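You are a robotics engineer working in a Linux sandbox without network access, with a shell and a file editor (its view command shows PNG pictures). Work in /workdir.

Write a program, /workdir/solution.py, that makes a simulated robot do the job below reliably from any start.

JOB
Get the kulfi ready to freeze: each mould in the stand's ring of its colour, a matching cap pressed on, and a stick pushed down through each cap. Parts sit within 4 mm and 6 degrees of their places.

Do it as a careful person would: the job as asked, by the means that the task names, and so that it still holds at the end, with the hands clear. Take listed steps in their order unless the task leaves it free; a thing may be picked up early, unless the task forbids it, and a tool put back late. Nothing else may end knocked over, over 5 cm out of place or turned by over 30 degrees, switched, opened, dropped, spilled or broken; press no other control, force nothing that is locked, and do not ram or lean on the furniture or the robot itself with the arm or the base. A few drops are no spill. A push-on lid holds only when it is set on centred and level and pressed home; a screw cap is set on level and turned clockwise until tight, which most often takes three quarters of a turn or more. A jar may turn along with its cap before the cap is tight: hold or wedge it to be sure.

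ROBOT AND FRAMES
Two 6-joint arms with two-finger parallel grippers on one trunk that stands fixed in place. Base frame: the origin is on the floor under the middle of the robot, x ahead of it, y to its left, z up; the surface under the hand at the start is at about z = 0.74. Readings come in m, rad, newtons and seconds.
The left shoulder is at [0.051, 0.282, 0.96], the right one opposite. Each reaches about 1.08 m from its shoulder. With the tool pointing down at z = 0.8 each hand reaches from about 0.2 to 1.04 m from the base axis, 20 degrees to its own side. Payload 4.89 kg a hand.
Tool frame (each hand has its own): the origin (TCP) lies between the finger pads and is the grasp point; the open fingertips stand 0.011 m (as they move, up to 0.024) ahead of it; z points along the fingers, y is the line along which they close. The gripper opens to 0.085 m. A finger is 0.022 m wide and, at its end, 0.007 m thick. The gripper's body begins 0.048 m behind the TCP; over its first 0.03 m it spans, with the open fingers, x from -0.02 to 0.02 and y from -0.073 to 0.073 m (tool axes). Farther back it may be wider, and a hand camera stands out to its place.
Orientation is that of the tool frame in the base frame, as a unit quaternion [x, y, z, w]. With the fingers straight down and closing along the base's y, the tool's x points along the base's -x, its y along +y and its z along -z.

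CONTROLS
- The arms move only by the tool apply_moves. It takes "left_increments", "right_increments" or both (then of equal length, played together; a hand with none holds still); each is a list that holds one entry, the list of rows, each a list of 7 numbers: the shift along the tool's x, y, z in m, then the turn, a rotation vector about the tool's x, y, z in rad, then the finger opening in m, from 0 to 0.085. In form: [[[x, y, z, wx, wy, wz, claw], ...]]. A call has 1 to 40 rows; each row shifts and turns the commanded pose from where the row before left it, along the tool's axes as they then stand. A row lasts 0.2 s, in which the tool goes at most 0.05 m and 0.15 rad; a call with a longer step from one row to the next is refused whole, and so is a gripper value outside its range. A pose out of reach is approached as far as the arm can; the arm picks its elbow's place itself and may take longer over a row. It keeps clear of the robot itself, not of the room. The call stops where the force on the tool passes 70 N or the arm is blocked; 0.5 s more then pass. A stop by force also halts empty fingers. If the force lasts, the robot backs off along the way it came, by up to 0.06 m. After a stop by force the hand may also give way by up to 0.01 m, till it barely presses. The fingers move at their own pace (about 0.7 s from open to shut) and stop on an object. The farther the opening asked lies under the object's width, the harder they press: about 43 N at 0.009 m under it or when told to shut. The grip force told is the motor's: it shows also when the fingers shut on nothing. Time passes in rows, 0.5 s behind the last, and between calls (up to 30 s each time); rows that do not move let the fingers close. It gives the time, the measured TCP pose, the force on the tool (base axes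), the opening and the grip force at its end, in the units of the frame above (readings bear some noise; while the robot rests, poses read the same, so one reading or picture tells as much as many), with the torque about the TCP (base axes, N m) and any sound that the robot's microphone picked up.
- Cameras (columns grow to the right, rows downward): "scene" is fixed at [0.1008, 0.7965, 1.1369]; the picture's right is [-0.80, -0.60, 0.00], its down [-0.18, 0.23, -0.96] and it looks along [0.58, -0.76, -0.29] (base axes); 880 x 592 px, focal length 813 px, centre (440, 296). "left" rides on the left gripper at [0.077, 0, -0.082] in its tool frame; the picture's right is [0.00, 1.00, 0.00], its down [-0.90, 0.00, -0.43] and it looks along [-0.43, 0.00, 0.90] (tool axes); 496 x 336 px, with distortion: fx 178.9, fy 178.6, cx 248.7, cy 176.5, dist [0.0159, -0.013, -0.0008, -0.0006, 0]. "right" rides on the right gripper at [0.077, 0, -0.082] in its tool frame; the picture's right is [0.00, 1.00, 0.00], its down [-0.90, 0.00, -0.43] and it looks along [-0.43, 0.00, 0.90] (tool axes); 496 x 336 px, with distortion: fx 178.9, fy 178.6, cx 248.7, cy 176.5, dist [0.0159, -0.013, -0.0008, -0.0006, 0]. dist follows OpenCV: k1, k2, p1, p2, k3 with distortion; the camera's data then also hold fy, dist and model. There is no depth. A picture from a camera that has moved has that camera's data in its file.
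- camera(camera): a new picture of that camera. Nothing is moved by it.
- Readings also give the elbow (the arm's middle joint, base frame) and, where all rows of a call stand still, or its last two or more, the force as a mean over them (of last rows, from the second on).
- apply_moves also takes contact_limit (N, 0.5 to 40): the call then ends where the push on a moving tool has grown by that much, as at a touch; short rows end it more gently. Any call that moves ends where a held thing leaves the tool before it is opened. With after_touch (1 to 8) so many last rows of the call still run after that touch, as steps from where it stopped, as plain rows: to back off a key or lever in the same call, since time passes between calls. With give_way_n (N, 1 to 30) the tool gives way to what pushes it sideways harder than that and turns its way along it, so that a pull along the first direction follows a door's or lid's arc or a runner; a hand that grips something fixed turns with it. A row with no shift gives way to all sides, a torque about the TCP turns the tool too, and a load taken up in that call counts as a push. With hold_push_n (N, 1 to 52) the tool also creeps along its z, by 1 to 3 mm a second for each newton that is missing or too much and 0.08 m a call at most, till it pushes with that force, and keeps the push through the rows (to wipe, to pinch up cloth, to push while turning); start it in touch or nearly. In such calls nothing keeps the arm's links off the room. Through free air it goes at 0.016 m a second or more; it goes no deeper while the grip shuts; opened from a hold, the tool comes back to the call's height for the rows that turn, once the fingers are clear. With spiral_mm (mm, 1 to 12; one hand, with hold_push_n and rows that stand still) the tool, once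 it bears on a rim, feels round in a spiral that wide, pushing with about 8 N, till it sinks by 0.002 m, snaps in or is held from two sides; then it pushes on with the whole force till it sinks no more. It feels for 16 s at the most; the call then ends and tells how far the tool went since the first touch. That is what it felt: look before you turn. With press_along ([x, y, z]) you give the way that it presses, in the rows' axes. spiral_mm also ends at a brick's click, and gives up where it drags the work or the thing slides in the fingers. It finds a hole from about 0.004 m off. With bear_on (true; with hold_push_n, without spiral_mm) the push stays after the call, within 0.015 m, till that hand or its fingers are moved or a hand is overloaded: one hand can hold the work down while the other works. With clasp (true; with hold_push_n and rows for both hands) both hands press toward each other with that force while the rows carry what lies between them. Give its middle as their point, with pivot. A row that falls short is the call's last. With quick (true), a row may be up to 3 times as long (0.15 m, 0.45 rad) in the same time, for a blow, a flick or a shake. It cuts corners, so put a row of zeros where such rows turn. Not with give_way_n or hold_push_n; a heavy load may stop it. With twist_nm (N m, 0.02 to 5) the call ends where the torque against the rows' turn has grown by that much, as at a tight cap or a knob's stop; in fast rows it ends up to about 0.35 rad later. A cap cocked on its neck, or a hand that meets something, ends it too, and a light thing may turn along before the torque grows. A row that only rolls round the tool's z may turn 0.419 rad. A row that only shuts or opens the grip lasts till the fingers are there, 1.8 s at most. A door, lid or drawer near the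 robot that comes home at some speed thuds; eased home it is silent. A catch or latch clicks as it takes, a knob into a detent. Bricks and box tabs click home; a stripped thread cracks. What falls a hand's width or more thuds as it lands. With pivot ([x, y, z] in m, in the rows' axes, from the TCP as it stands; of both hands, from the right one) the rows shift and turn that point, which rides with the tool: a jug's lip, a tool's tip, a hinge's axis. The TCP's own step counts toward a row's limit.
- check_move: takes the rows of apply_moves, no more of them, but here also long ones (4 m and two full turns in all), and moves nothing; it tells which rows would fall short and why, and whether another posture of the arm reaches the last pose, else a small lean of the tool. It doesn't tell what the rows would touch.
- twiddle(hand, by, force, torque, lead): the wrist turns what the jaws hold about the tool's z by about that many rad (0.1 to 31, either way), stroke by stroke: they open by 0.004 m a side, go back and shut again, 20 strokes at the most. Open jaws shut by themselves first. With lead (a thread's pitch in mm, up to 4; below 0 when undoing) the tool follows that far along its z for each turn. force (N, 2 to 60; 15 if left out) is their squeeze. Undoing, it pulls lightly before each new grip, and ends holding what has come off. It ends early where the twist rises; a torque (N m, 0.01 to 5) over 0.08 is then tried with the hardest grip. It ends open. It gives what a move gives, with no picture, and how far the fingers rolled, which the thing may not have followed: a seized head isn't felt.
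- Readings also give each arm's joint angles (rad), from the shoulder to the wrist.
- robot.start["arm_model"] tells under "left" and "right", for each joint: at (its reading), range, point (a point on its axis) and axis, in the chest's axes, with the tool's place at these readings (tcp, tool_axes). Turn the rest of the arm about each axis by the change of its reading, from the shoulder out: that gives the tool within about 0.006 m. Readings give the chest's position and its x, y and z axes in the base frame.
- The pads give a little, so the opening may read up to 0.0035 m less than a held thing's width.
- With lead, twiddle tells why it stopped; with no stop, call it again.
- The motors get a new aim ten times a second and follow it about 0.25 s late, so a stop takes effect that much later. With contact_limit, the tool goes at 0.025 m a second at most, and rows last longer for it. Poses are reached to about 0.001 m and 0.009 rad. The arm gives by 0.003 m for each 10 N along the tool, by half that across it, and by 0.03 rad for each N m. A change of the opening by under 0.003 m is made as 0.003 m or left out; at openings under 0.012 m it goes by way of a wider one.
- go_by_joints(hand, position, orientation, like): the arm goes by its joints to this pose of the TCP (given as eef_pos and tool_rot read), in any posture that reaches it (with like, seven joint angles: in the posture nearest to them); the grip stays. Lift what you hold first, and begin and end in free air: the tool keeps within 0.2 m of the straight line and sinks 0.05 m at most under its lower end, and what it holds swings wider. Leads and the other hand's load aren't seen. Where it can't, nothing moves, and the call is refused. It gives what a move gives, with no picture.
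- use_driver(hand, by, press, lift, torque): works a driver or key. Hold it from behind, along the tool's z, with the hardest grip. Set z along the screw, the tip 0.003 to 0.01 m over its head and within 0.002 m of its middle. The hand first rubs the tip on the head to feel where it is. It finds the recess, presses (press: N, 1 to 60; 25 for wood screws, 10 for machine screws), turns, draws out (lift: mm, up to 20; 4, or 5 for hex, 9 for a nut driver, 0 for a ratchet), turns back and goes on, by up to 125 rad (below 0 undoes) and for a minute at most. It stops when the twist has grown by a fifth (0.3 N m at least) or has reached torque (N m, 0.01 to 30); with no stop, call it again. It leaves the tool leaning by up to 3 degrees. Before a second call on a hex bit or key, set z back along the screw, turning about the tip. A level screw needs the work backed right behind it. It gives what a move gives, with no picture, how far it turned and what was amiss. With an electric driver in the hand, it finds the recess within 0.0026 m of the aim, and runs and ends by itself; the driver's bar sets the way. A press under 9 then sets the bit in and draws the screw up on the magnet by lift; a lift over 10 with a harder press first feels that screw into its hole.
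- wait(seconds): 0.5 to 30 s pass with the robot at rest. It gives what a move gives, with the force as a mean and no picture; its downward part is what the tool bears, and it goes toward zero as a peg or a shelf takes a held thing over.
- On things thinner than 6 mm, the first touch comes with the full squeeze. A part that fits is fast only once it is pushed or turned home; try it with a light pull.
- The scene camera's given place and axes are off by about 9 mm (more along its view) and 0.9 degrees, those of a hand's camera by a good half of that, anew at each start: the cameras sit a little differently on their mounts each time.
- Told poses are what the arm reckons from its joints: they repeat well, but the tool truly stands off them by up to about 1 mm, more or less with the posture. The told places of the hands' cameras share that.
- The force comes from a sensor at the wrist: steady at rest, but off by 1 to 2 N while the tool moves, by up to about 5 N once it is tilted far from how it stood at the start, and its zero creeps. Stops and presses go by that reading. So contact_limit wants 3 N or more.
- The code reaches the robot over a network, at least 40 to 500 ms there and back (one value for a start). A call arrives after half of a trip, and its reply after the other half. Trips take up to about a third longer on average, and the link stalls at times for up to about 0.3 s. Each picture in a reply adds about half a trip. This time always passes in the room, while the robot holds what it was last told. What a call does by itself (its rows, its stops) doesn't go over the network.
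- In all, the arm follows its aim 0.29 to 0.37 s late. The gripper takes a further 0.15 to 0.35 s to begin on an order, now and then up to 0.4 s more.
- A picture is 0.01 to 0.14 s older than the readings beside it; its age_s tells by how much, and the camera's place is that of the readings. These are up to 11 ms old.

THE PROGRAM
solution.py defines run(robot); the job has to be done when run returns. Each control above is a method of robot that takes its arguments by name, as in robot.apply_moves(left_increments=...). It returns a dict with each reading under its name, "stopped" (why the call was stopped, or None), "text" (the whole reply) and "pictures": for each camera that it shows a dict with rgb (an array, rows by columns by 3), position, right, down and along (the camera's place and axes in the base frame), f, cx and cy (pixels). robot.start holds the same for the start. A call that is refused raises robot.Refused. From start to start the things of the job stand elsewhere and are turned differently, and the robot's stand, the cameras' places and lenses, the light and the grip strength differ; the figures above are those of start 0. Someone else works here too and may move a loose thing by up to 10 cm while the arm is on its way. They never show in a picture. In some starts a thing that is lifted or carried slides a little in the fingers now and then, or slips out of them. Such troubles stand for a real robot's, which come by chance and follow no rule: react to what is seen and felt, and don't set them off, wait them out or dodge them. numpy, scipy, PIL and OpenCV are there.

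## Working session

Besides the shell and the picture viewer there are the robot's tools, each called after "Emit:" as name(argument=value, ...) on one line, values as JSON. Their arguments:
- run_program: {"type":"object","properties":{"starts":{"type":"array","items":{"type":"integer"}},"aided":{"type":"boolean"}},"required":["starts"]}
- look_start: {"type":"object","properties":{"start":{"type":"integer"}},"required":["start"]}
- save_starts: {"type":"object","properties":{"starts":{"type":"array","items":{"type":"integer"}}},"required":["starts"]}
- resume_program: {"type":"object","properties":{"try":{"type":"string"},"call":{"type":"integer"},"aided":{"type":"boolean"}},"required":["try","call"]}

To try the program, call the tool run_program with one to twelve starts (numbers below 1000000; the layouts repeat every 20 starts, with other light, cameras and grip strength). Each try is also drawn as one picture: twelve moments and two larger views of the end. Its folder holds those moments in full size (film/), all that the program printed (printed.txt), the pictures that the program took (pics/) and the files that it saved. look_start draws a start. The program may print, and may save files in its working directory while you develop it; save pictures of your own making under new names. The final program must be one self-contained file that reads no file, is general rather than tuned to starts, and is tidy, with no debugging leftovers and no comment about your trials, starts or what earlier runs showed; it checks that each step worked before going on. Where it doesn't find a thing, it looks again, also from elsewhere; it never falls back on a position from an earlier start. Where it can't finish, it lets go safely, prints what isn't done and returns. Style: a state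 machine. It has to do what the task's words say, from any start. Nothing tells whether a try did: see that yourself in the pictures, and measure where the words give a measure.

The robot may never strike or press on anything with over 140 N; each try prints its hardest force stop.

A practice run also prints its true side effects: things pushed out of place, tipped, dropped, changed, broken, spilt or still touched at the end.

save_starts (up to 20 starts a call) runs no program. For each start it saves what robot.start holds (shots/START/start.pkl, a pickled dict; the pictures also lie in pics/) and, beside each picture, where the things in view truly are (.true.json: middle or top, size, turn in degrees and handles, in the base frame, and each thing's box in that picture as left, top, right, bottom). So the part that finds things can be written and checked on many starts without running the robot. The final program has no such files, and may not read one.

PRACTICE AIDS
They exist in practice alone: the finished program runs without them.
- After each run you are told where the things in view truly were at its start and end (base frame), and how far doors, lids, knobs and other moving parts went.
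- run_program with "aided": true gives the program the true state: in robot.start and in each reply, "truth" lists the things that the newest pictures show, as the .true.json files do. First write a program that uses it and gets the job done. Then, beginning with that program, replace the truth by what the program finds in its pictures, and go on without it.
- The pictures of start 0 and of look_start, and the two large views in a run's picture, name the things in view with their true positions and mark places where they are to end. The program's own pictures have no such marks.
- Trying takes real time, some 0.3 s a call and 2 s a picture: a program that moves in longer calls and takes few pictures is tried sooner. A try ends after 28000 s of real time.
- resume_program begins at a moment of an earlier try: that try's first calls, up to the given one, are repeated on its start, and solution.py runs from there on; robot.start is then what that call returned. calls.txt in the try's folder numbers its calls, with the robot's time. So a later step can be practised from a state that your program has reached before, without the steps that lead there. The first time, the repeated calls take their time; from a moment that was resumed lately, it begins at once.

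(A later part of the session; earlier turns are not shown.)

View /workdir/pics/a.png

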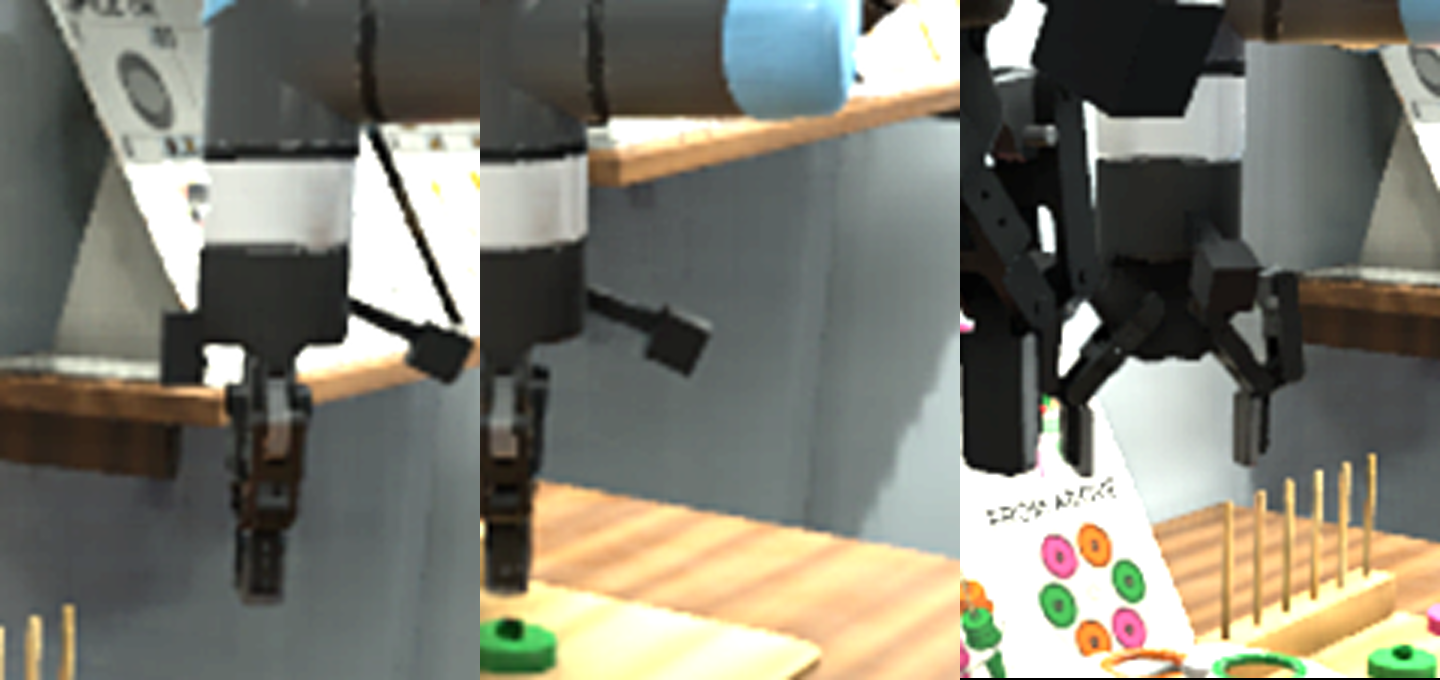

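```bash
cd /workdir && ls && cat build.sh && wc -l src/* && cat src/a_base.py src/b_vision.py
```

```text
build.sh
dev.py
dump.py
exp_collect.py
g1.py
g2.py
harness.py
lib0.py
mont.py
pics
runs
shots
solution.py
src
start0
t1.py
t2.py
t3.py
t4.py
t5.py
t6.py
t7.py
t8.py
vis0.py
#!/bin/sh
# build.sh dev|final
cd /workdir
cat src/a_base.py src/b_vision.py src/b_xparts.py src/c_arm.py src/d_job.py > solution.py
[ "$1" = dev ] && cat harness.py >> solution.py
python3 -c "import ast;ast.parse(open('solution.py').read())" && wc -l solution.py
   77 src/a_base.py
  228 src/b_vision.py
  316 src/b_xparts.py
  140 src/c_arm.py
  548 src/d_job.py
 1309 total
"""Kulfi set: moulds into their rings, caps pressed on, sticks pushed through the caps."""
from collections import Counter
from dataclasses import dataclass, field
from enum import Enum, auto
from itertools import product

import cv2
import numpy as np
from scipy.ndimage import gaussian_filter1d, map_coordinates
from scipy.optimize import least_squares, linear_sum_assignment
from scipy.spatial.transform import Rotation

UP = np.array([0.0, 0.0, 1.0])
DOWNWARD = Rotation.from_quat([0, 1, 0, 0])


class Setback(Exception):
    """A step did not work; the state machine may try it again."""


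# ------------------------------------------------------------------ geometry

def unit(v):
    return v / np.maximum(np.linalg.norm(v, axis=-1, keepdims=True), 1e-12)


def level(angle):
    """The level unit vector(s) at this bearing."""
    return np.stack([np.cos(angle), np.sin(angle), np.zeros_like(angle)], -1)


def bearing(v):
    return np.arctan2(v[1], v[0])


def wrap(angle):
    return (angle + np.pi) % (2 * np.pi) - np.pi


def apart(a, b):
    """Level distance."""
    return np.linalg.norm((np.asarray(a)[..., :2] - np.asarray(b)[..., :2]), axis=-1)


def swing(axis):
    """The shortest rotation that takes UP to this unit vector."""
    sine = np.hypot(axis[0], axis[1])
    hinge = np.array([-axis[1], axis[0], 0.0]) / sine if sine > 1e-9 else level(0.0)
    return Rotation.from_rotvec(hinge * np.arctan2(sine, axis[2]))


def attitude(heading, lean=0.0, axis=UP):
    """The tool points down the axis, its camera faces `heading`, its fingers lean that way."""
    return swing(axis) * Rotation.from_euler("ZY", [heading, -lean]) * DOWNWARD


@dataclass(frozen=True)
class Pose:
    p: np.ndarray
    r: Rotation

    def outer(self, local):
        return self.p + self.r.apply(local)

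    def inner(self, point):
        return self.r.inv().apply(point - self.p)

    def shifted(self, by):
        return Pose(self.p + by, self.r)

    def at_height(self, z):
        return Pose(np.array([self.p[0], self.p[1], z]), self.r)

    @property
    def back(self):
        """From the fingers toward the wrist."""
        return -self.r.apply(UP)


# ------------------------------------------------------------------ pictures

COLOURS = ("pink", "green", "orange")
WHITE, WOOD = 3, 4


class View:
    """A hand camera's picture, with the camera's place corrected by its measured mount."""

    def __init__(self, picture, arm):
        self.arm, self.tool, self.gap = arm, arm.pose, float(arm.reading("grip_width"))
        self.raw = np.asarray(picture["rgb"], np.uint8)
        self.told_place = np.array(picture["position"], float)
        self.told_axes = Rotation.from_matrix(
            np.array([picture["right"], picture["down"], picture["along"]], float).T).as_matrix()
        self.focal = np.array([picture["f"], picture.get("fy", picture["f"])], float)
        self.centre = np.array([picture["cx"], picture["cy"]], float)
        self.dist = np.array(picture.get("dist", np.zeros(5)), float)
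        self.remount(arm.mount)
        self.develop()

    def remount(self, mount):
        self.place = self.told_place + self.told_axes @ mount[:3]
        self.axes = self.told_axes @ Rotation.from_rotvec(mount[3:]).as_matrix()

    def develop(self):
        """White-balance the picture, rate each pixel's colour and mask the fingers."""
        self.rgb = self.raw * self.arm.balance.astype(np.float32)
        r, g, b = cv2.split(cv2.GaussianBlur(self.rgb, (0, 0), 0.7))
        total = r + g + b + 20
        low, high = np.minimum(np.minimum(r, g), b), np.maximum(np.maximum(r, g), b)
        vivid = np.maximum(((r - g) / self.rgb.mean() - 0.42) / 0.2, ((r - b) / (r + 12) - 0.56) / 0.14)
        self.tints = np.clip(np.dstack([
            np.minimum(0.6 * (r - g), b - g) / total / 0.06,
            (g - np.maximum(r, b)) / total / 0.08,
            np.minimum(vivid, np.minimum(g - b, r - 1.2 * g) / total / 0.03),
            np.minimum((low / (high + 5) - 0.72) / 0.12, (low - 45) / 25),
            ((g - b) / self.rgb.mean() - 0.25) / 0.15]), 0, 1)
        self.tints[..., WOOD] *= 1 - self.tints[..., :3].max(-1)
        self.straw = (2 * g - r - b) / total / 0.03
        half = self.gap / 2
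        edge = np.array([[0.013, half - 0.002, 0.027 - 0.3 * half], [0.013, half + 0.011, 0.027 - 0.3 * half],
                         [0.015, half + 0.02, 0.005 - 0.3 * half], [0.018, 0.056 + 0.45 * half, -0.035 - 0.3 * half],
                         [0.018, 0.075, -0.075], [0.035, max(half - 0.009, 0.0), -0.075],
                         [-0.013, max(half - 0.002, 0.0), 0.02 - 0.3 * half]])
        self.clear = np.ones(self.raw.shape[:2], np.uint8)
        for side in (1, -1):
            outline = self.project(self.tool.outer(edge * [1, side, 1]))
            cv2.fillPoly(self.clear, [np.round(outline).astype(np.int32)], 0)
        self.clear[[0, 1, -2, -1]] = self.clear[:, [0, 1, -2, -1]] = self.clear[-45:] = 0

    def project(self, points):
        q = (points - self.place) @ self.axes
        x, y = np.moveaxis(q[..., :2] / np.maximum(q[..., 2:], 1e-3), -1, 0)
        k1, k2, p1, p2, k3 = self.dist
        rr = np.minimum(x * x + y * y, 3.5)
        gain = 1 + rr * (k1 + rr * (k2 + rr * k3))
        bent = [x * gain + 2 * p1 * x * y + p2 * (rr + 2 * x * x),
                y * gain + 2 * p2 * x * y + p1 * (rr + 2 * y * y)]
        return np.stack(bent, -1) * self.focal + self.centre

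    def sight(self, pixel):
        """The direction in which a pixel looks."""
        matrix = np.array([[self.focal[0], 0, self.centre[0]], [0, self.focal[1], self.centre[1]], [0, 0, 1]])
        return unit(self.axes @ [*cv2.undistortPoints(np.reshape(pixel, (1, 1, 2)), matrix, self.dist).ravel(), 1])

    def sees(self, pixels):
        """Which pixels lie in the picture and clear of the fingers."""
        column, row = np.moveaxis(np.clip(np.round(pixels), 0, np.array(self.clear.shape[::-1]) - 1), -1, 0)
        return self.clear[row.astype(int), column.astype(int)] > 0

    def sample(self, image, pixels):
        where = [pixels[..., 1], pixels[..., 0]]
        return np.stack([map_coordinates(image[..., k], where, order=1, mode="nearest")
                         for k in range(image.shape[2])], -1)


class Grid:
    """A level grid over the work area, onto which pictures are laid."""

    def __init__(self, low=(0.28, -0.60), high=(1.06, 0.85), pitch=0.003):
        self.pitch = pitch
        self.xy = np.stack(np.meshgrid(np.arange(low[0], high[0], pitch), np.arange(low[1], high[1], pitch),
                                       indexing="ij"), -1)

    def points(self, z):
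        return np.dstack([self.xy, np.full(self.xy.shape[:2], z)])

    def lay(self, view, image, z):
        """The image on the plane at this height, and where it is really seen."""
        pixels = view.project(self.points(z)).astype(np.float32)
        return np.atleast_3d(cv2.remap(image, pixels, None, cv2.INTER_LINEAR)), view.sees(pixels).astype(np.float32)

    def ring_mean(self, values, seen, inner, outer):
        """Around each cell, the mean over a ring and the share of that ring which is seen."""
        span = int(outer / self.pitch) + 1
        radius = np.hypot(*np.mgrid[-span:span + 1, -span:span + 1]) * self.pitch
        kernel = ((radius >= inner) & (radius <= outer)).astype(np.float32)
        kernel /= kernel.sum()
        share = cv2.filter2D(seen, -1, kernel, borderType=cv2.BORDER_CONSTANT)
        total = cv2.filter2D(values * seen[..., None], -1, kernel, borderType=cv2.BORDER_CONSTANT)
        return total.reshape(values.shape) / np.maximum(share, 0.3)[..., None], share

    def peaks(self, score, floor, spacing):
        """(value, xy) of the local maxima, best first."""
        score, found = score.copy(), []
        while score.max() > floor and len(found) < 24:
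            cell = np.unravel_index(score.argmax(), score.shape)
            found.append((float(score[cell]), self.xy[cell]))
            score[apart(self.xy, self.xy[cell]) < spacing] = floor
        return found


# ------------------------------------------------------------------ fitting outlines

@dataclass(frozen=True)
class Drum:
    """A solid cylinder, from `low` to `high` along its axis."""
    origin: np.ndarray
    axis: np.ndarray
    radius: float
    low: float
    high: float

    def blocks(self, eye, points, skin=0.0004):
        """Whether the drum lies before each point, and whether on its line of sight at all."""
        start, ray = eye - self.origin, points - eye
        rise, height = ray @ self.axis, start @ self.axis
        rise = np.where(abs(rise) < 1e-9, 1e-9, rise)
        ends = np.sort([(self.low + skin - height) / rise, (self.high - skin - height) / rise], axis=0)
        start, ray = start - height * self.axis, ray - rise[:, None] * self.axis
        square = np.maximum((ray * ray).sum(-1), 1e-12)
        nearest = -(ray @ start) / square
        room = (self.radius - skin) ** 2 - (start @ start - nearest ** 2 * square)
        half = np.sqrt(np.maximum(room, 0) / square)
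        enter, leave = np.maximum(ends[0], nearest - half), np.minimum(ends[1], nearest + half)
        hit = (room > 0) & (enter < leave) & (leave > 0)
        return hit & (enter < 1), hit


def blocked(drums, eye, points):
    before, in_line = np.zeros((2, len(points)), bool)
    for drum in drums:
        a, b = drum.blocks(eye, points)
        before, in_line = before | a, in_line | b
    return before, in_line


def circle(centre, axis, radius, count=48):
    return centre + radius * swing(axis).apply(level(np.arange(count) * 2 * np.pi / count))


@dataclass
class Contour:
    """A circular edge of a model. Where it lies against one of the `own` drums it is left out."""
    points: np.ndarray
    tint: int = None
    own: tuple = ()


def find_edges(view, pixels, normals, tint, reach):
    """For each pixel, how far out along its normal the edge lies, and whether there is one."""
    steps = np.arange(-reach - 1, reach + 1.01, 0.25)
    line = pixels[:, None] + steps[:, None] * normals[:, None]
    profile = np.sqrt(view.sample(view.rgb, line) + 10)
    strength = np.linalg.norm(gaussian_filter1d(profile, 2.5, axis=1, order=1, mode="nearest"), axis=-1) * 4
    if tint is not None:
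        tinted = view.sample(view.tints[..., tint:tint + 1], line)[..., 0]
        fall = -gaussian_filter1d(tinted, 4, axis=1, order=1, mode="nearest") * 4
        strength *= np.clip(fall / 0.08, 0.15, 1)
    strength, steps = strength[:, 3:-3], steps[3:-3]
    best = strength.argmax(1)
    inside = (best > 0) & (best < len(steps) - 1)
    best = best.clip(1, len(steps) - 2)
    before, peak, after = (strength[np.arange(len(best)), best + k] for k in (-1, 0, 1))
    offset = steps[best] + 0.125 * (before - after) / np.minimum(before - 2 * peak + after, -1e-9)
    return offset, inside & (peak > 0.3)


@dataclass
class Fit:
    values: np.ndarray
    support: float
    count: int


def fit_outlines(views, model, guess, leeway, reaches, screens=()):
    """Fit model(values, view) -> (contours, drums) to the edges in the views.

    `leeway` tells how far each value may plausibly lie from the guess; `screens` may hide the model."""
    values = guess = np.array(guess, float)
    support, count = 0.0, 0
    for reach in reaches:
        marks, count = [], 0
        for view in views:
            contours, drums = model(values, view)
            for index, contour in enumerate(contours):
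                pixels = view.project(contour.points)
                along = np.roll(pixels, -1, 0) - np.roll(pixels, 1, 0)
                normals = unit(along[:, ::-1] * [1, -1])
                normals *= np.sign(((pixels - pixels.mean(0)) * normals).sum())
                shown = view.sees(pixels) & ~blocked([*drums, *screens], view.place, contour.points)[0]
                shown &= ~blocked(contour.own, view.place, contour.points)[1]
                if shown.any():
                    offset, sharp = find_edges(view, pixels[shown], normals[shown], contour.tint, reach)
                    kept = np.flatnonzero(shown)[sharp]
                    marks.append((view, index, kept, pixels[kept] + offset[sharp, None] * normals[kept], normals[kept]))
                    count += int(shown.sum())
        if sum(len(mark[2]) for mark in marks) < 12:
            return Fit(values, 0.0, count)

        def misses(trial):
            shapes = {view: model(trial, view)[0] for view in views}
            return np.concatenate([((view.project(shapes[view][index].points[kept]) - edge) * normal).sum(-1)
                                   for view, index, kept, edge, normal in marks])

        gaps = misses(values)
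        slopes = np.stack([(misses(values + 1e-6 * e) - gaps) / 1e-6 for e in np.eye(len(values))], -1) * leeway
        step = np.zeros(len(values))
        for scale in np.geomspace(reach, 0.12 * reach + 0.1, 8):
            weight = 1 / (1 + ((gaps + slopes @ step) / scale) ** 2)
            step = np.linalg.solve((slopes.T * weight) @ slopes + np.eye(len(step)),
                                   -(slopes.T * weight) @ gaps - (values - guess) / leeway)
        values = values + step * leeway
        support = float((abs(gaps + slopes @ step) < 0.7).sum() / count)
    return Fit(values, support, count)
```

```bash
cd /workdir && cat src/b_xparts.py
```

```text
# ------------------------------------------------------------------ the stand

TABLE_HEIGHT = 0.74
PLATE_RISE, PLATE_RADIUS, RING_PITCH, RING_RADIUS, HOLE_RADIUS = 0.078, 0.090, 0.062, 0.0272, 0.0205
MOULD_RADIUS, MOULD_LENGTH, RIM_RISE = 0.022, 0.098, 0.026
FLANGE_RADIUS, FLANGE_TOP, FLANGE_FOOT = 0.0244, -0.024, -0.026
CAP_RADIUS, CAP_SKIRT, CAP_SEAT = 0.0238, 0.0125, 0.0025
BOSS_RADIUS, BORE_RADIUS, BOSS_HEIGHT = 0.007, 0.005, 0.0078
STICK_RADIUS, STICK_LENGTH, STICK_PROUD = 0.003, 0.125, 0.047
HOLDER_FLOOR, HOLDER_TOP, HOLDER_PITCH = 0.008, 0.038, 0.036
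EMPTY, FILLED, CAPPED, FINISHED = range(4)
MOULD, CAP, STICK = range(3)
KINDS = ("mould", "cap", "stick")


@dataclass
class Stand:
    """The plate's middle, the bearing of the first ring, and how far each ring has got."""
    centre: np.ndarray
    angle: float
    stages: list = field(default_factory=lambda: [EMPTY] * 6)

    @property
    def table(self):
        return self.centre[2] - PLATE_RISE

    def rings(self):
        return self.centre + RING_PITCH * level(self.angle + np.arange(6) * np.pi / 3)

    def moved(self, values):
        return Stand(np.array(values[:3]), float(values[3]), self.stages)

    def load(self, k):
        """The drums that stand in ring k."""
        rim = self.rings()[k] + RIM_RISE * UP
        boss = CAP_SEAT + BOSS_HEIGHT
        return [Drum(rim, UP, MOULD_RADIUS, -RIM_RISE, 0), Drum(rim, UP, CAP_RADIUS, CAP_SEAT - CAP_SKIRT, CAP_SEAT),
                Drum(rim, UP, STICK_RADIUS + 0.001, 0, boss + STICK_PROUD)][:self.stages[k]]

    def screens(self):
        """The drums by which the stand hides what lies around it."""
        return [Drum(self.centre, UP, PLATE_RADIUS, -PLATE_RISE, 0)] + [d for k in range(6) for d in self.load(k)]

    def seated(self, kind, k):
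        """A part as it sits when it is home in ring k."""
        rise = RIM_RISE + (0, CAP_SEAT, CAP_SEAT + BOSS_HEIGHT + STICK_PROUD)[kind]
        return Part(kind, None if kind == STICK else k % 3, self.rings()[k] + rise * UP, UP)

    def shape(self):
        plate = Drum(self.centre, UP, PLATE_RADIUS, -0.004, 0)
        contours, drums = [Contour(circle(self.centre, UP, PLATE_RADIUS, 72), None, (plate,))], []
        for k, ring in enumerate(self.rings()):
            drums += self.load(k)
            contours.append(Contour(circle(ring, UP, RING_RADIUS), k % 3))
        return contours, drums


def fit_stand(view, stand, height_leeway, reaches, screens=()):
    fit = fit_outlines([view], lambda values, _: stand.moved(values).shape(), [*stand.centre, stand.angle],
                       np.array([0.01, 0.01, height_leeway, 0.1]), reaches, screens)
    return stand.moved(fit.values), fit


def find_stand(view, stand, height_leeway=0.0002, screens=()):
    """The stand as this view shows it, wherever it is, or None."""
    grid = Grid()
    low, seen = grid.lay(view, view.tints, stand.centre[2])
    rings = grid.ring_mean(low, seen, HOLE_RADIUS - 0.002, RING_RADIUS + 0.002)[0]
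    loads = grid.ring_mean(*grid.lay(view, view.tints, stand.centre[2] + 0.02), 0, MOULD_RADIUS)[0]
    white = grid.ring_mean(low, seen, 0, 0.032)[0][..., WHITE]
    angles = stand.angle + np.radians(np.arange(-90, 90, 6))
    scores = np.zeros((len(angles), *white.shape), np.float32)
    for score, angle in zip(scores, angles):
        for k, stage in enumerate(stand.stages):
            shift = np.round(RING_PITCH * level(angle + k * np.pi / 3)[:2] / grid.pitch).astype(int)
            response = np.minimum((rings if stage == EMPTY else loads)[..., k % 3], 0.7)
            score += np.roll(response, -shift, (0, 1)) * (0.4 + 0.6 * white) / 4.2
    for _, xy in grid.peaks(scores.max(0), 0.25, 0.03)[:3]:
        angle = angles[scores[:, apart(grid.xy, xy) == 0].argmax()]
        found, fit = fit_stand(view, stand.moved([*xy, stand.centre[2], angle]), height_leeway, (6, 4, 3, 2), screens)
        if fit.support > 0.6 and fit.count > 120:
            return found
    return None


def solve_mount(arm, views, stand):
    """Measure how the camera sits on the hand from views of the stand; the stand, or None."""
    sights = [(view, find_stand(view, stand, 0.01)) for view in views]
    sights = [(view, view.project(seen.rings()), seen) for view, seen in sights if seen]
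    if len(sights) < len(views) - 1:
        return None
    leeway = np.array([0.006, 0.006, 0.012, 0.012, 0.012, 0.012, 0.05, 0.05, 0.0003, 0.3])
    guess = np.array([*np.zeros(6), *sights[-1][2].centre[:2], stand.centre[2], sights[-1][2].angle])

    def model(values, view):
        view.remount(values[:6])
        return stand.moved(values[6:])

    def misses(values):
        gaps = [view.project(model(values, view).rings()) - pixels for view, pixels, _ in sights]
        return np.concatenate([*np.reshape(gaps, (len(gaps), -1)), 0.3 * (values - guess) / leeway])

    rough = least_squares(misses, guess, x_scale=leeway)
    if abs(rough.fun).max() > 2.5:
        return None
    fit = fit_outlines(views, lambda values, view: model(values, view).shape(), rough.x, leeway, (2, 1.5))
    if fit.support < 0.7:
        return None
    arm.mount, stand = fit.values[:6], stand.moved(fit.values[6:])
    plate = np.median([view.sample(view.raw, view.project(circle(stand.centre, UP, 0.025))) for view in views], (0, 1))
    arm.balance = plate.mean() / plate
    return stand


# ------------------------------------------------------------------ the loose parts

@dataclass(frozen=True, eq=False)
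class Part:
    """A part, placed by its head: a mould's rim, a cap's top face, a stick's upper end."""
    kind: int
    colour: int
    head: np.ndarray
    axis: np.ndarray

    @property
    def name(self):
        return "stick" if self.kind == STICK else f"{COLOURS[self.colour]} {KINDS[self.kind]}"

    @property
    def foot(self):
        return self.head - (MOULD_LENGTH, CAP_SKIRT, STICK_LENGTH)[self.kind] * self.axis

    @property
    def tilt(self):
        return np.arccos(np.clip(self.axis[2], -1, 1))

    def placed(self, head, axis):
        return Part(self.kind, self.colour, head, axis)

    def held_at(self, pose):
        """From the base frame to the frame of a tool at this pose."""
        return self.placed(pose.inner(self.head), pose.r.inv().apply(self.axis))

    def carried_to(self, pose):
        """From the frame of a tool at this pose to the base frame."""
        return self.placed(pose.outer(self.head), pose.r.apply(self.axis))

    def drums(self):
        sizes = {MOULD: [(MOULD_RADIUS - 0.0005, FLANGE_TOP, 0), (FLANGE_RADIUS, FLANGE_FOOT, FLANGE_TOP)],
                 CAP: [(CAP_RADIUS, -CAP_SKIRT, 0), (BOSS_RADIUS, 0, BOSS_HEIGHT)],
                 STICK: [(STICK_RADIUS, -STICK_LENGTH, 0)]}[self.kind]
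        return [Drum(self.head, self.axis, *size) for size in sizes]

    def screens(self):
        """The drums by which the part hides other things, with some margin."""
        taper = [Drum(self.head, self.axis, 0.014, -MOULD_LENGTH, 0)] if self.kind == MOULD else []
        return [Drum(d.origin, d.axis, d.radius + 0.003, d.low - 0.003, d.high) for d in self.drums() + taper]

    def shape(self, backdrop=()):
        """The outline of a mould or cap, save where it lies against a backdrop of its own colour."""
        drums = self.drums()
        body, own = drums[0], [*drums, *backdrop]
        edges = [(0, body.radius)]
        edges += [(FLANGE_TOP, FLANGE_RADIUS), (FLANGE_FOOT, FLANGE_RADIUS)] if self.kind == MOULD else [(body.low, body.radius)]
        contours = [Contour(circle(self.head + h * self.axis, self.axis, r), self.colour, own) for h, r in edges]
        if self.kind == CAP:
            contours.append(Contour(circle(self.head + BOSS_HEIGHT * self.axis, self.axis, BORE_RADIUS, 24)))
        return contours, drums


def fit_part(views, part, shift, tilt, reaches, screens=(), backdrop=()):
    """A mould or cap fitted to the views; it may lie about `shift` (x, y, z) and `tilt` from the guess."""
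    frame = swing(part.axis)

    def placed(values):
        return part.placed(values[:3], frame.apply(unit(np.array([*values[3:], 1.0]))))

    fit = fit_outlines(views, lambda values, _: placed(values).shape(backdrop), [*part.head, 0, 0],
                       np.array([*shift, tilt, tilt]), reaches, screens)
    return placed(fit.values), fit


def wall_tint(view, mould, screens):
    """How much of its colour a slanting view shows where a mould's wall should be."""
    wall = circle(mould.head - 0.003 * mould.axis, mould.axis, MOULD_RADIUS - 0.0018)
    tints = view.sample(view.tints, view.project(wall))[:, mould.colour]
    return np.average(tints, weights=1.001 - blocked(screens, view.place, wall)[0])


def lay_beside(stand, view, grid, z):
    """A view's tints on the grid, leaving out what the stand hides."""
    tints, seen = grid.lay(view, view.tints[..., :4], z)
    hidden = blocked(stand.screens(), view.place, grid.points(z).reshape(-1, 3))[0]
    return tints, seen * ~hidden.reshape(seen.shape)


def find_discs(views, kind, stand):
    """The loose moulds or caps that the views may show, as (support, part), likeliest first."""
    grid = Grid()
    head, middle = stand.table + np.array([(PLATE_RISE + RIM_RISE, 0.092), (0.019, 0.013)][kind])
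    total, weight = 0.0, 0.0
    for view in views:
        tints, seen = lay_beside(stand, view, grid, middle)
        inside, share = grid.ring_mean(tints, seen, 0, 0.024)
        around = grid.ring_mean(tints, seen, 0.036, 0.044)[0]
        total += (inside - 0.7 * around - 0.7 * around[..., WHITE:]) * share[..., None] ** 2
        weight += share[..., None] ** 2
    score = total / np.maximum(weight, 0.8) * (apart(grid.xy, stand.centre) > PLATE_RADIUS)[..., None]
    found = []
    for colour in range(3):
        for _, xy in grid.peaks(score[..., colour], 0.22, 0.03)[:8]:
            part, fit = fit_part(views, Part(kind, colour, np.array([*xy, head]), UP), (0.005, 0.005, (0.0003, 0.003)[kind]),
                                 (0.003, 0.1)[kind], (5, 4, 3, 2, 1.5), stand.screens())
            found.append((fit.support * min(1.0, fit.count / 150), part))
    kept = []
    for support, part in sorted(found, key=lambda entry: -entry[0]):
        if support > 0.33 and all(apart(part.head, other.head) > 0.025 for _, other in kept):
            kept.append((support, part))
    return kept


def stick_scores(views, grid, head, length, bed=None):
    """How much each cell looks, in its two best views, like an upright stick ending at `head` (in wood at `bed`)."""
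    scores = []
    for view in views:
        side = 0.0065 * unit(np.cross(UP, grid.points(0) - view.place))
        ridges, shown = [], []
        for drop in (-0.016, -0.008, *np.linspace(0.002, length, 8)):
            pixels = [view.project(grid.points(head - drop) + k * side).astype(np.float32) for k in (-1, 0, 1)]
            left, middle, right = (cv2.remap(view.straw, p, None, cv2.INTER_LINEAR) for p in pixels)
            ridges.append(np.tanh(middle - np.maximum(left, right)).clip(-0.3))
            shown.append(view.sees(pixels[1]))
        score = np.mean(ridges[2:], 0) - 0.6 * np.mean(ridges[:2], 0).clip(0)
        if bed is not None:
            score *= grid.ring_mean(*grid.lay(view, view.tints[..., WOOD:], bed), 0.005, 0.011)[0][..., 0]
        oblique = np.clip(apart(grid.xy, view.place) / (view.place[2] - head) / 0.25, 0, 1) * np.all(shown, 0)
        scores.append(oblique * np.sqrt(score.clip(0)))
    return (np.sort(scores, 0)[-2:].prod(0) ** (1 / min(len(views), 2))).astype(np.float32)


def find_sticks(views, stand):
    """The sticks that stand in a row in their holder, as (score, part), likeliest first."""
    grid, head = Grid(pitch=0.002), stand.table + HOLDER_FLOOR + STICK_LENGTH
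    score = stick_scores(views, grid, head, 0.065, stand.table + HOLDER_TOP)
    score *= apart(grid.xy, stand.centre) > PLATE_RADIUS
    votes = cv2.dilate(score, np.ones((3, 3))) ** 4
    best, slots = 0.0, []
    for angle in np.radians(np.arange(0, 180, 1.5)):
        steps = np.round(np.outer(np.arange(6) - 2.5, level(angle)[:2]) * HOLDER_PITCH / grid.pitch).astype(int)
        row = sum(np.roll(votes, -step, (0, 1)) for step in steps)
        if row.max() > best:
            best, slots = row.max(), grid.xy[np.unravel_index(row.argmax(), row.shape)] + steps * grid.pitch
    found = [peak for slot in slots for peak in grid.peaks(score * (apart(grid.xy, slot) < 0.005), 0.4, 0.02)]
    return [(value, Part(STICK, None, np.array([*xy, head]), UP)) for value, xy in sorted(found, key=lambda p: -p[0])]


def refine_stick(views, stick, length):
    """An upright stick measured again near where it is thought to be, and its score."""
    grid = Grid(stick.head[:2] - 0.012, stick.head[:2] + 0.012, 0.0005)
    score = stick_scores(views, grid, stick.head[2], length)
    weight = (score - 0.85 * score.max()).clip(0) + 1e-12
    xy = (grid.xy * weight[..., None]).sum((0, 1)) / weight.sum()
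    return stick.placed(np.array([*xy, stick.head[2]]), UP), float(score.max())


def held_tip(view, stick):
    """Where a held stick's tip is, seen against the white plate and at the depth expected, or None."""
    tip, shaft = view.project(np.array([stick.foot, stick.foot + 0.02 * stick.axis]))
    along = unit(tip - shaft)
    across = along[::-1] * [1, -1]
    rows, columns = np.arange(-24, 20, 0.25), np.arange(-9, 9.01, 0.25)
    patch = view.sample(view.rgb, tip + rows[:, None, None] * along + columns[:, None] * across)
    yellow = (patch[..., 0] - patch[..., 2]) / np.median(patch)
    radius = STICK_RADIUS * view.focal[0] / np.linalg.norm(stick.foot - view.place)
    half = int(round(4 * radius))
    gap = half + 8
    smooth = gaussian_filter1d(yellow, 3, axis=1, mode="nearest")
    ridge = (smooth[:, gap:-gap] - np.maximum(smooth[:, :-2 * gap], smooth[:, 2 * gap:])).clip(0)
    total = np.cumsum(ridge, 0) / 20
    end = 2 * total[20:-20] - total[:-40] - total[40:]
    row, column = np.add(np.unravel_index(end.argmax(), end.shape), (20, gap))
    if end.max() < 0.1:
        return None
    slope = gaussian_filter1d(yellow[max(row - 24, 0):row - 6].mean(0), 2, order=1, mode="nearest")
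    middle = np.mean([steepest(-sign * slope, columns, column + sign * half) for sign in (-1, 1)])
    profile = yellow[:, abs(columns - middle) <= 1.3].mean(1)
    last = steepest(-gaussian_filter1d(profile, 2, order=1, mode="nearest"), rows, row)
    overhang = radius * (1 - np.linalg.norm(np.cross(unit(stick.foot - view.place), stick.axis)))
    sight = view.sight(tip + (last - overhang) * along + middle * across)
    return view.place + sight * ((stick.foot - view.place) @ stick.axis) / (sight @ stick.axis)


def steepest(slope, places, near):
    """The middle of the slope's peak close to an index."""
    window = slice(max(near - 10, 0), near + 11)
    weight = (slope[window] - 0.5 * slope[window].max()).clip(0) + 1e-12
    return weight @ places[window] / weight.sum()


def find_card(views, stand):
    """Columns (x, y, radius, top) that fill the space under white things leaning back from the table."""
    grid = Grid(pitch=0.005)
    layers = [lay_beside(stand, view, grid, stand.table) for view in views]
    seen = np.array([layer[1] for layer in layers]) > 0
    white = np.where(seen, [layer[0][..., WHITE] for layer in layers], 1).min(0) > 0.5
    white &= (seen.sum(0) > 1) & (grid.xy[..., 0] > stand.centre[0]) & (apart(grid.xy, stand.centre) > PLATE_RADIUS)
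    white = cv2.morphologyEx(white.astype(np.uint8), cv2.MORPH_CLOSE, np.ones((5, 5)))
    white = cv2.morphologyEx(white, cv2.MORPH_OPEN, np.ones((5, 5)))
    columns = []
    for j in range(0, white.shape[1], 3):
        if white[:, j].any():
            x, y = grid.xy[white[:, j].argmax(), j]
            columns += [(x + 0.01 + 0.45 * rise, y, 0.01, stand.table + rise + 0.02) for rise in np.arange(0, 0.25, 0.03)]
    return columns
```

```bash
cd /workdir && cat src/c_arm.py
```

```text
# ------------------------------------------------------------------ the arms

class Arm:
    """One arm with its gripper and camera."""
    HAND, WRIST, SIDE_STEP, LINKS = 0.242, 0.1, 0.133, 0.817
    SWEET_SPOT = unit(np.array([-0.14, 0.0, 1.0]))
    LENS = np.array([0.077, 0.0, -0.082])

    def __init__(self, robot, side):
        self.robot, self.side = robot, side
        self.reply = robot.start
        chest = np.array(robot.start["chest position"])
        self.base = chest + np.array(robot.start["arm_model"][side]["point"][0])
        self.aim = self.pose
        self.opening = 0.085
        self.snapped = False
        self.mount = np.zeros(6)
        self.balance = np.ones(3)

    def reading(self, name):
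        return np.array(self.reply[f"{self.side}_{name}"])

    @property
    def pose(self):
        return Pose(self.reading("eef_pos"), Rotation.from_quat(self.reading("tool_rot")))

    def outward(self, point):
        return bearing(point - self.base)

    def plane(self, pose):
        """Bearing of the upright plane in which the arm's long links lie."""
        wrist = pose.p + self.HAND * pose.back
        return self.outward(wrist) + np.arcsin(min(1.0, self.SIDE_STEP / apart(wrist, self.base)))

    def heading(self, pose):
        """The tool's heading, counted so that the last joint's stop is never crossed."""
        facing = bearing((swing(pose.back).inv() * pose.r).apply([-1.0, 0.0, 0.0]))
        return self.plane(pose) + wrap(facing - self.plane(pose))

    def spare(self, pose):
        """How much reach is left at this pose; below zero where it cannot be taken."""
        normal = level(self.plane(pose) + np.pi / 2)
        wrist = pose.p + self.HAND * pose.back - self.WRIST * unit(np.cross(normal, pose.back))
        span = np.linalg.norm(wrist + self.SIDE_STEP * normal - self.base)
        if abs(self.heading(pose) - self.plane(pose)) > 2.8 or abs(normal @ pose.back) > 0.85:
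            return -1.0
        return min(self.LINKS - 0.012 - span, span - 0.25)

    def within_reach(self, pose):
        """The pose, drawn toward the shoulder as far as it has to be."""
        inward = -0.01 * level(self.outward(pose.p))
        return next((pose.shifted(k * inward) for k in range(40) if self.spare(pose.shifted(k * inward)) > 0.004), pose)

    def viewpoint(self, target, r, height, through=None):
        """The pose of this attitude and height that shows the target above the fingers, or behind a held point."""
        lens, ray = r.apply(self.LENS), r.apply(self.SWEET_SPOT if through is None else through - self.LENS)
        return Pose(target - lens + ray * (height + lens[2] - target[2]) / ray[2], r)

    def path(self, start, goal, step):
        turn = [self.heading(start), self.heading(goal)]
        tilt = [swing(start.back).as_rotvec(), swing(goal.back).as_rotvec()]
        angle = np.hypot(turn[1] - turn[0], np.linalg.norm(tilt[1] - tilt[0]))
        count = int(max(np.linalg.norm(goal.p - start.p) / step, angle / 0.12)) + 1
        return [Pose(start.p + t * (goal.p - start.p),
                     Rotation.from_rotvec(tilt[0] + t * (tilt[1] - tilt[0]))
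                     * attitude(turn[0] + t * (turn[1] - turn[0])))
                for t in np.arange(1, count + 1) / count]

    def send(self, poses, **options):
        """One call that leads the tool through the poses; why it stopped, if it did."""
        rows, last = [], self.aim
        for pose in poses:
            turn = (last.r.inv() * pose.r).as_rotvec()
            rows.append([*last.inner(pose.p).tolist(), *turn.tolist(), float(self.opening)])
            last = pose
        self.reply = self.robot.apply_moves(**{f"{self.side}_increments": [rows]}, **options)
        self.aim = last
        self.snapped |= "snap" in str(self.reply.get("heard"))
        stopped = self.reply["stopped"]
        if stopped and "left the tool" in stopped:
            self.aim = self.pose
            raise Setback(f"the part slipped out of the {self.side} hand")
        return stopped

    def move(self, *goals, step=0.04):
        """Go through free air along straight legs."""
        if self.spare(goals[-1]) < -0.01:
            raise Setback(f"a goal is out of the {self.side} hand's reach")
        for _ in range(3):
            poses = [self.aim]
            for goal in goals:
                poses += self.path(poses[-1], goal, step)
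            poses = poses[1:] + poses[-1:]
            for first in range(0, len(poses), 40):
                stopped = self.send(poses[first:first + 40])
                if stopped:
                    self.aim = self.pose
                    raise Setback(f"the {self.side} hand was stopped: {stopped}")
            miss, twist = np.linalg.norm(self.pose.p - self.aim.p), (self.pose.r.inv() * self.aim.r).magnitude()
            if miss < 0.0015 and twist < 0.015:
                return
            self.aim, goals = Pose(self.pose.p, self.aim.r if twist < 0.015 else self.pose.r), goals[-1:]
        raise Setback(f"the {self.side} hand fell short of its goal")

    def travel(self, goal, height):
        """Go up to this height, across and down."""
        legs = [self.aim.at_height(height)] * bool(self.aim.p[2] < height - 0.001)
        legs += [goal.at_height(height)] * bool(goal.p[2] < height - 0.001)
        self.move(*legs, goal, step=0.025 if self.holding else 0.04)

    def feel(self, goal, limit):
        """Go straight toward the goal until something pushes back; whether something did."""
        start, way = self.aim.p, goal.p - self.aim.p
        if not self.send(self.path(self.aim, goal, max(0.003, np.linalg.norm(way) / 38)), contact_limit=limit):
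            return False
        self.aim = Pose(start + unit(way) * ((self.pose.p - start) @ unit(way)), goal.r)
        return True

    def spiral(self, width):
        """Feel round on a rim for the way in."""
        self.send([self.aim] * 3, hold_push_n=8, spiral_mm=width, press_along=self.aim.r.inv().apply(-UP).tolist())
        self.aim = self.pose

    def trimmed(self, goal, point):
        """The goal, shifted to make up for how far a held point now stands sideways of its aim."""
        return goal.shifted((self.aim.outer(point) - self.pose.outer(point)) * [1, 1, 0])

    def grip(self, opening):
        self.opening = opening
        self.send([self.aim] * 2)

    @property
    def holding(self):
        return self.opening + 0.002 < self.reading("grip_width") < self.opening + 0.016

    def look(self):
        picture = self.robot.camera(camera=self.side)["pictures"][self.side]
        return View(picture, self)
```

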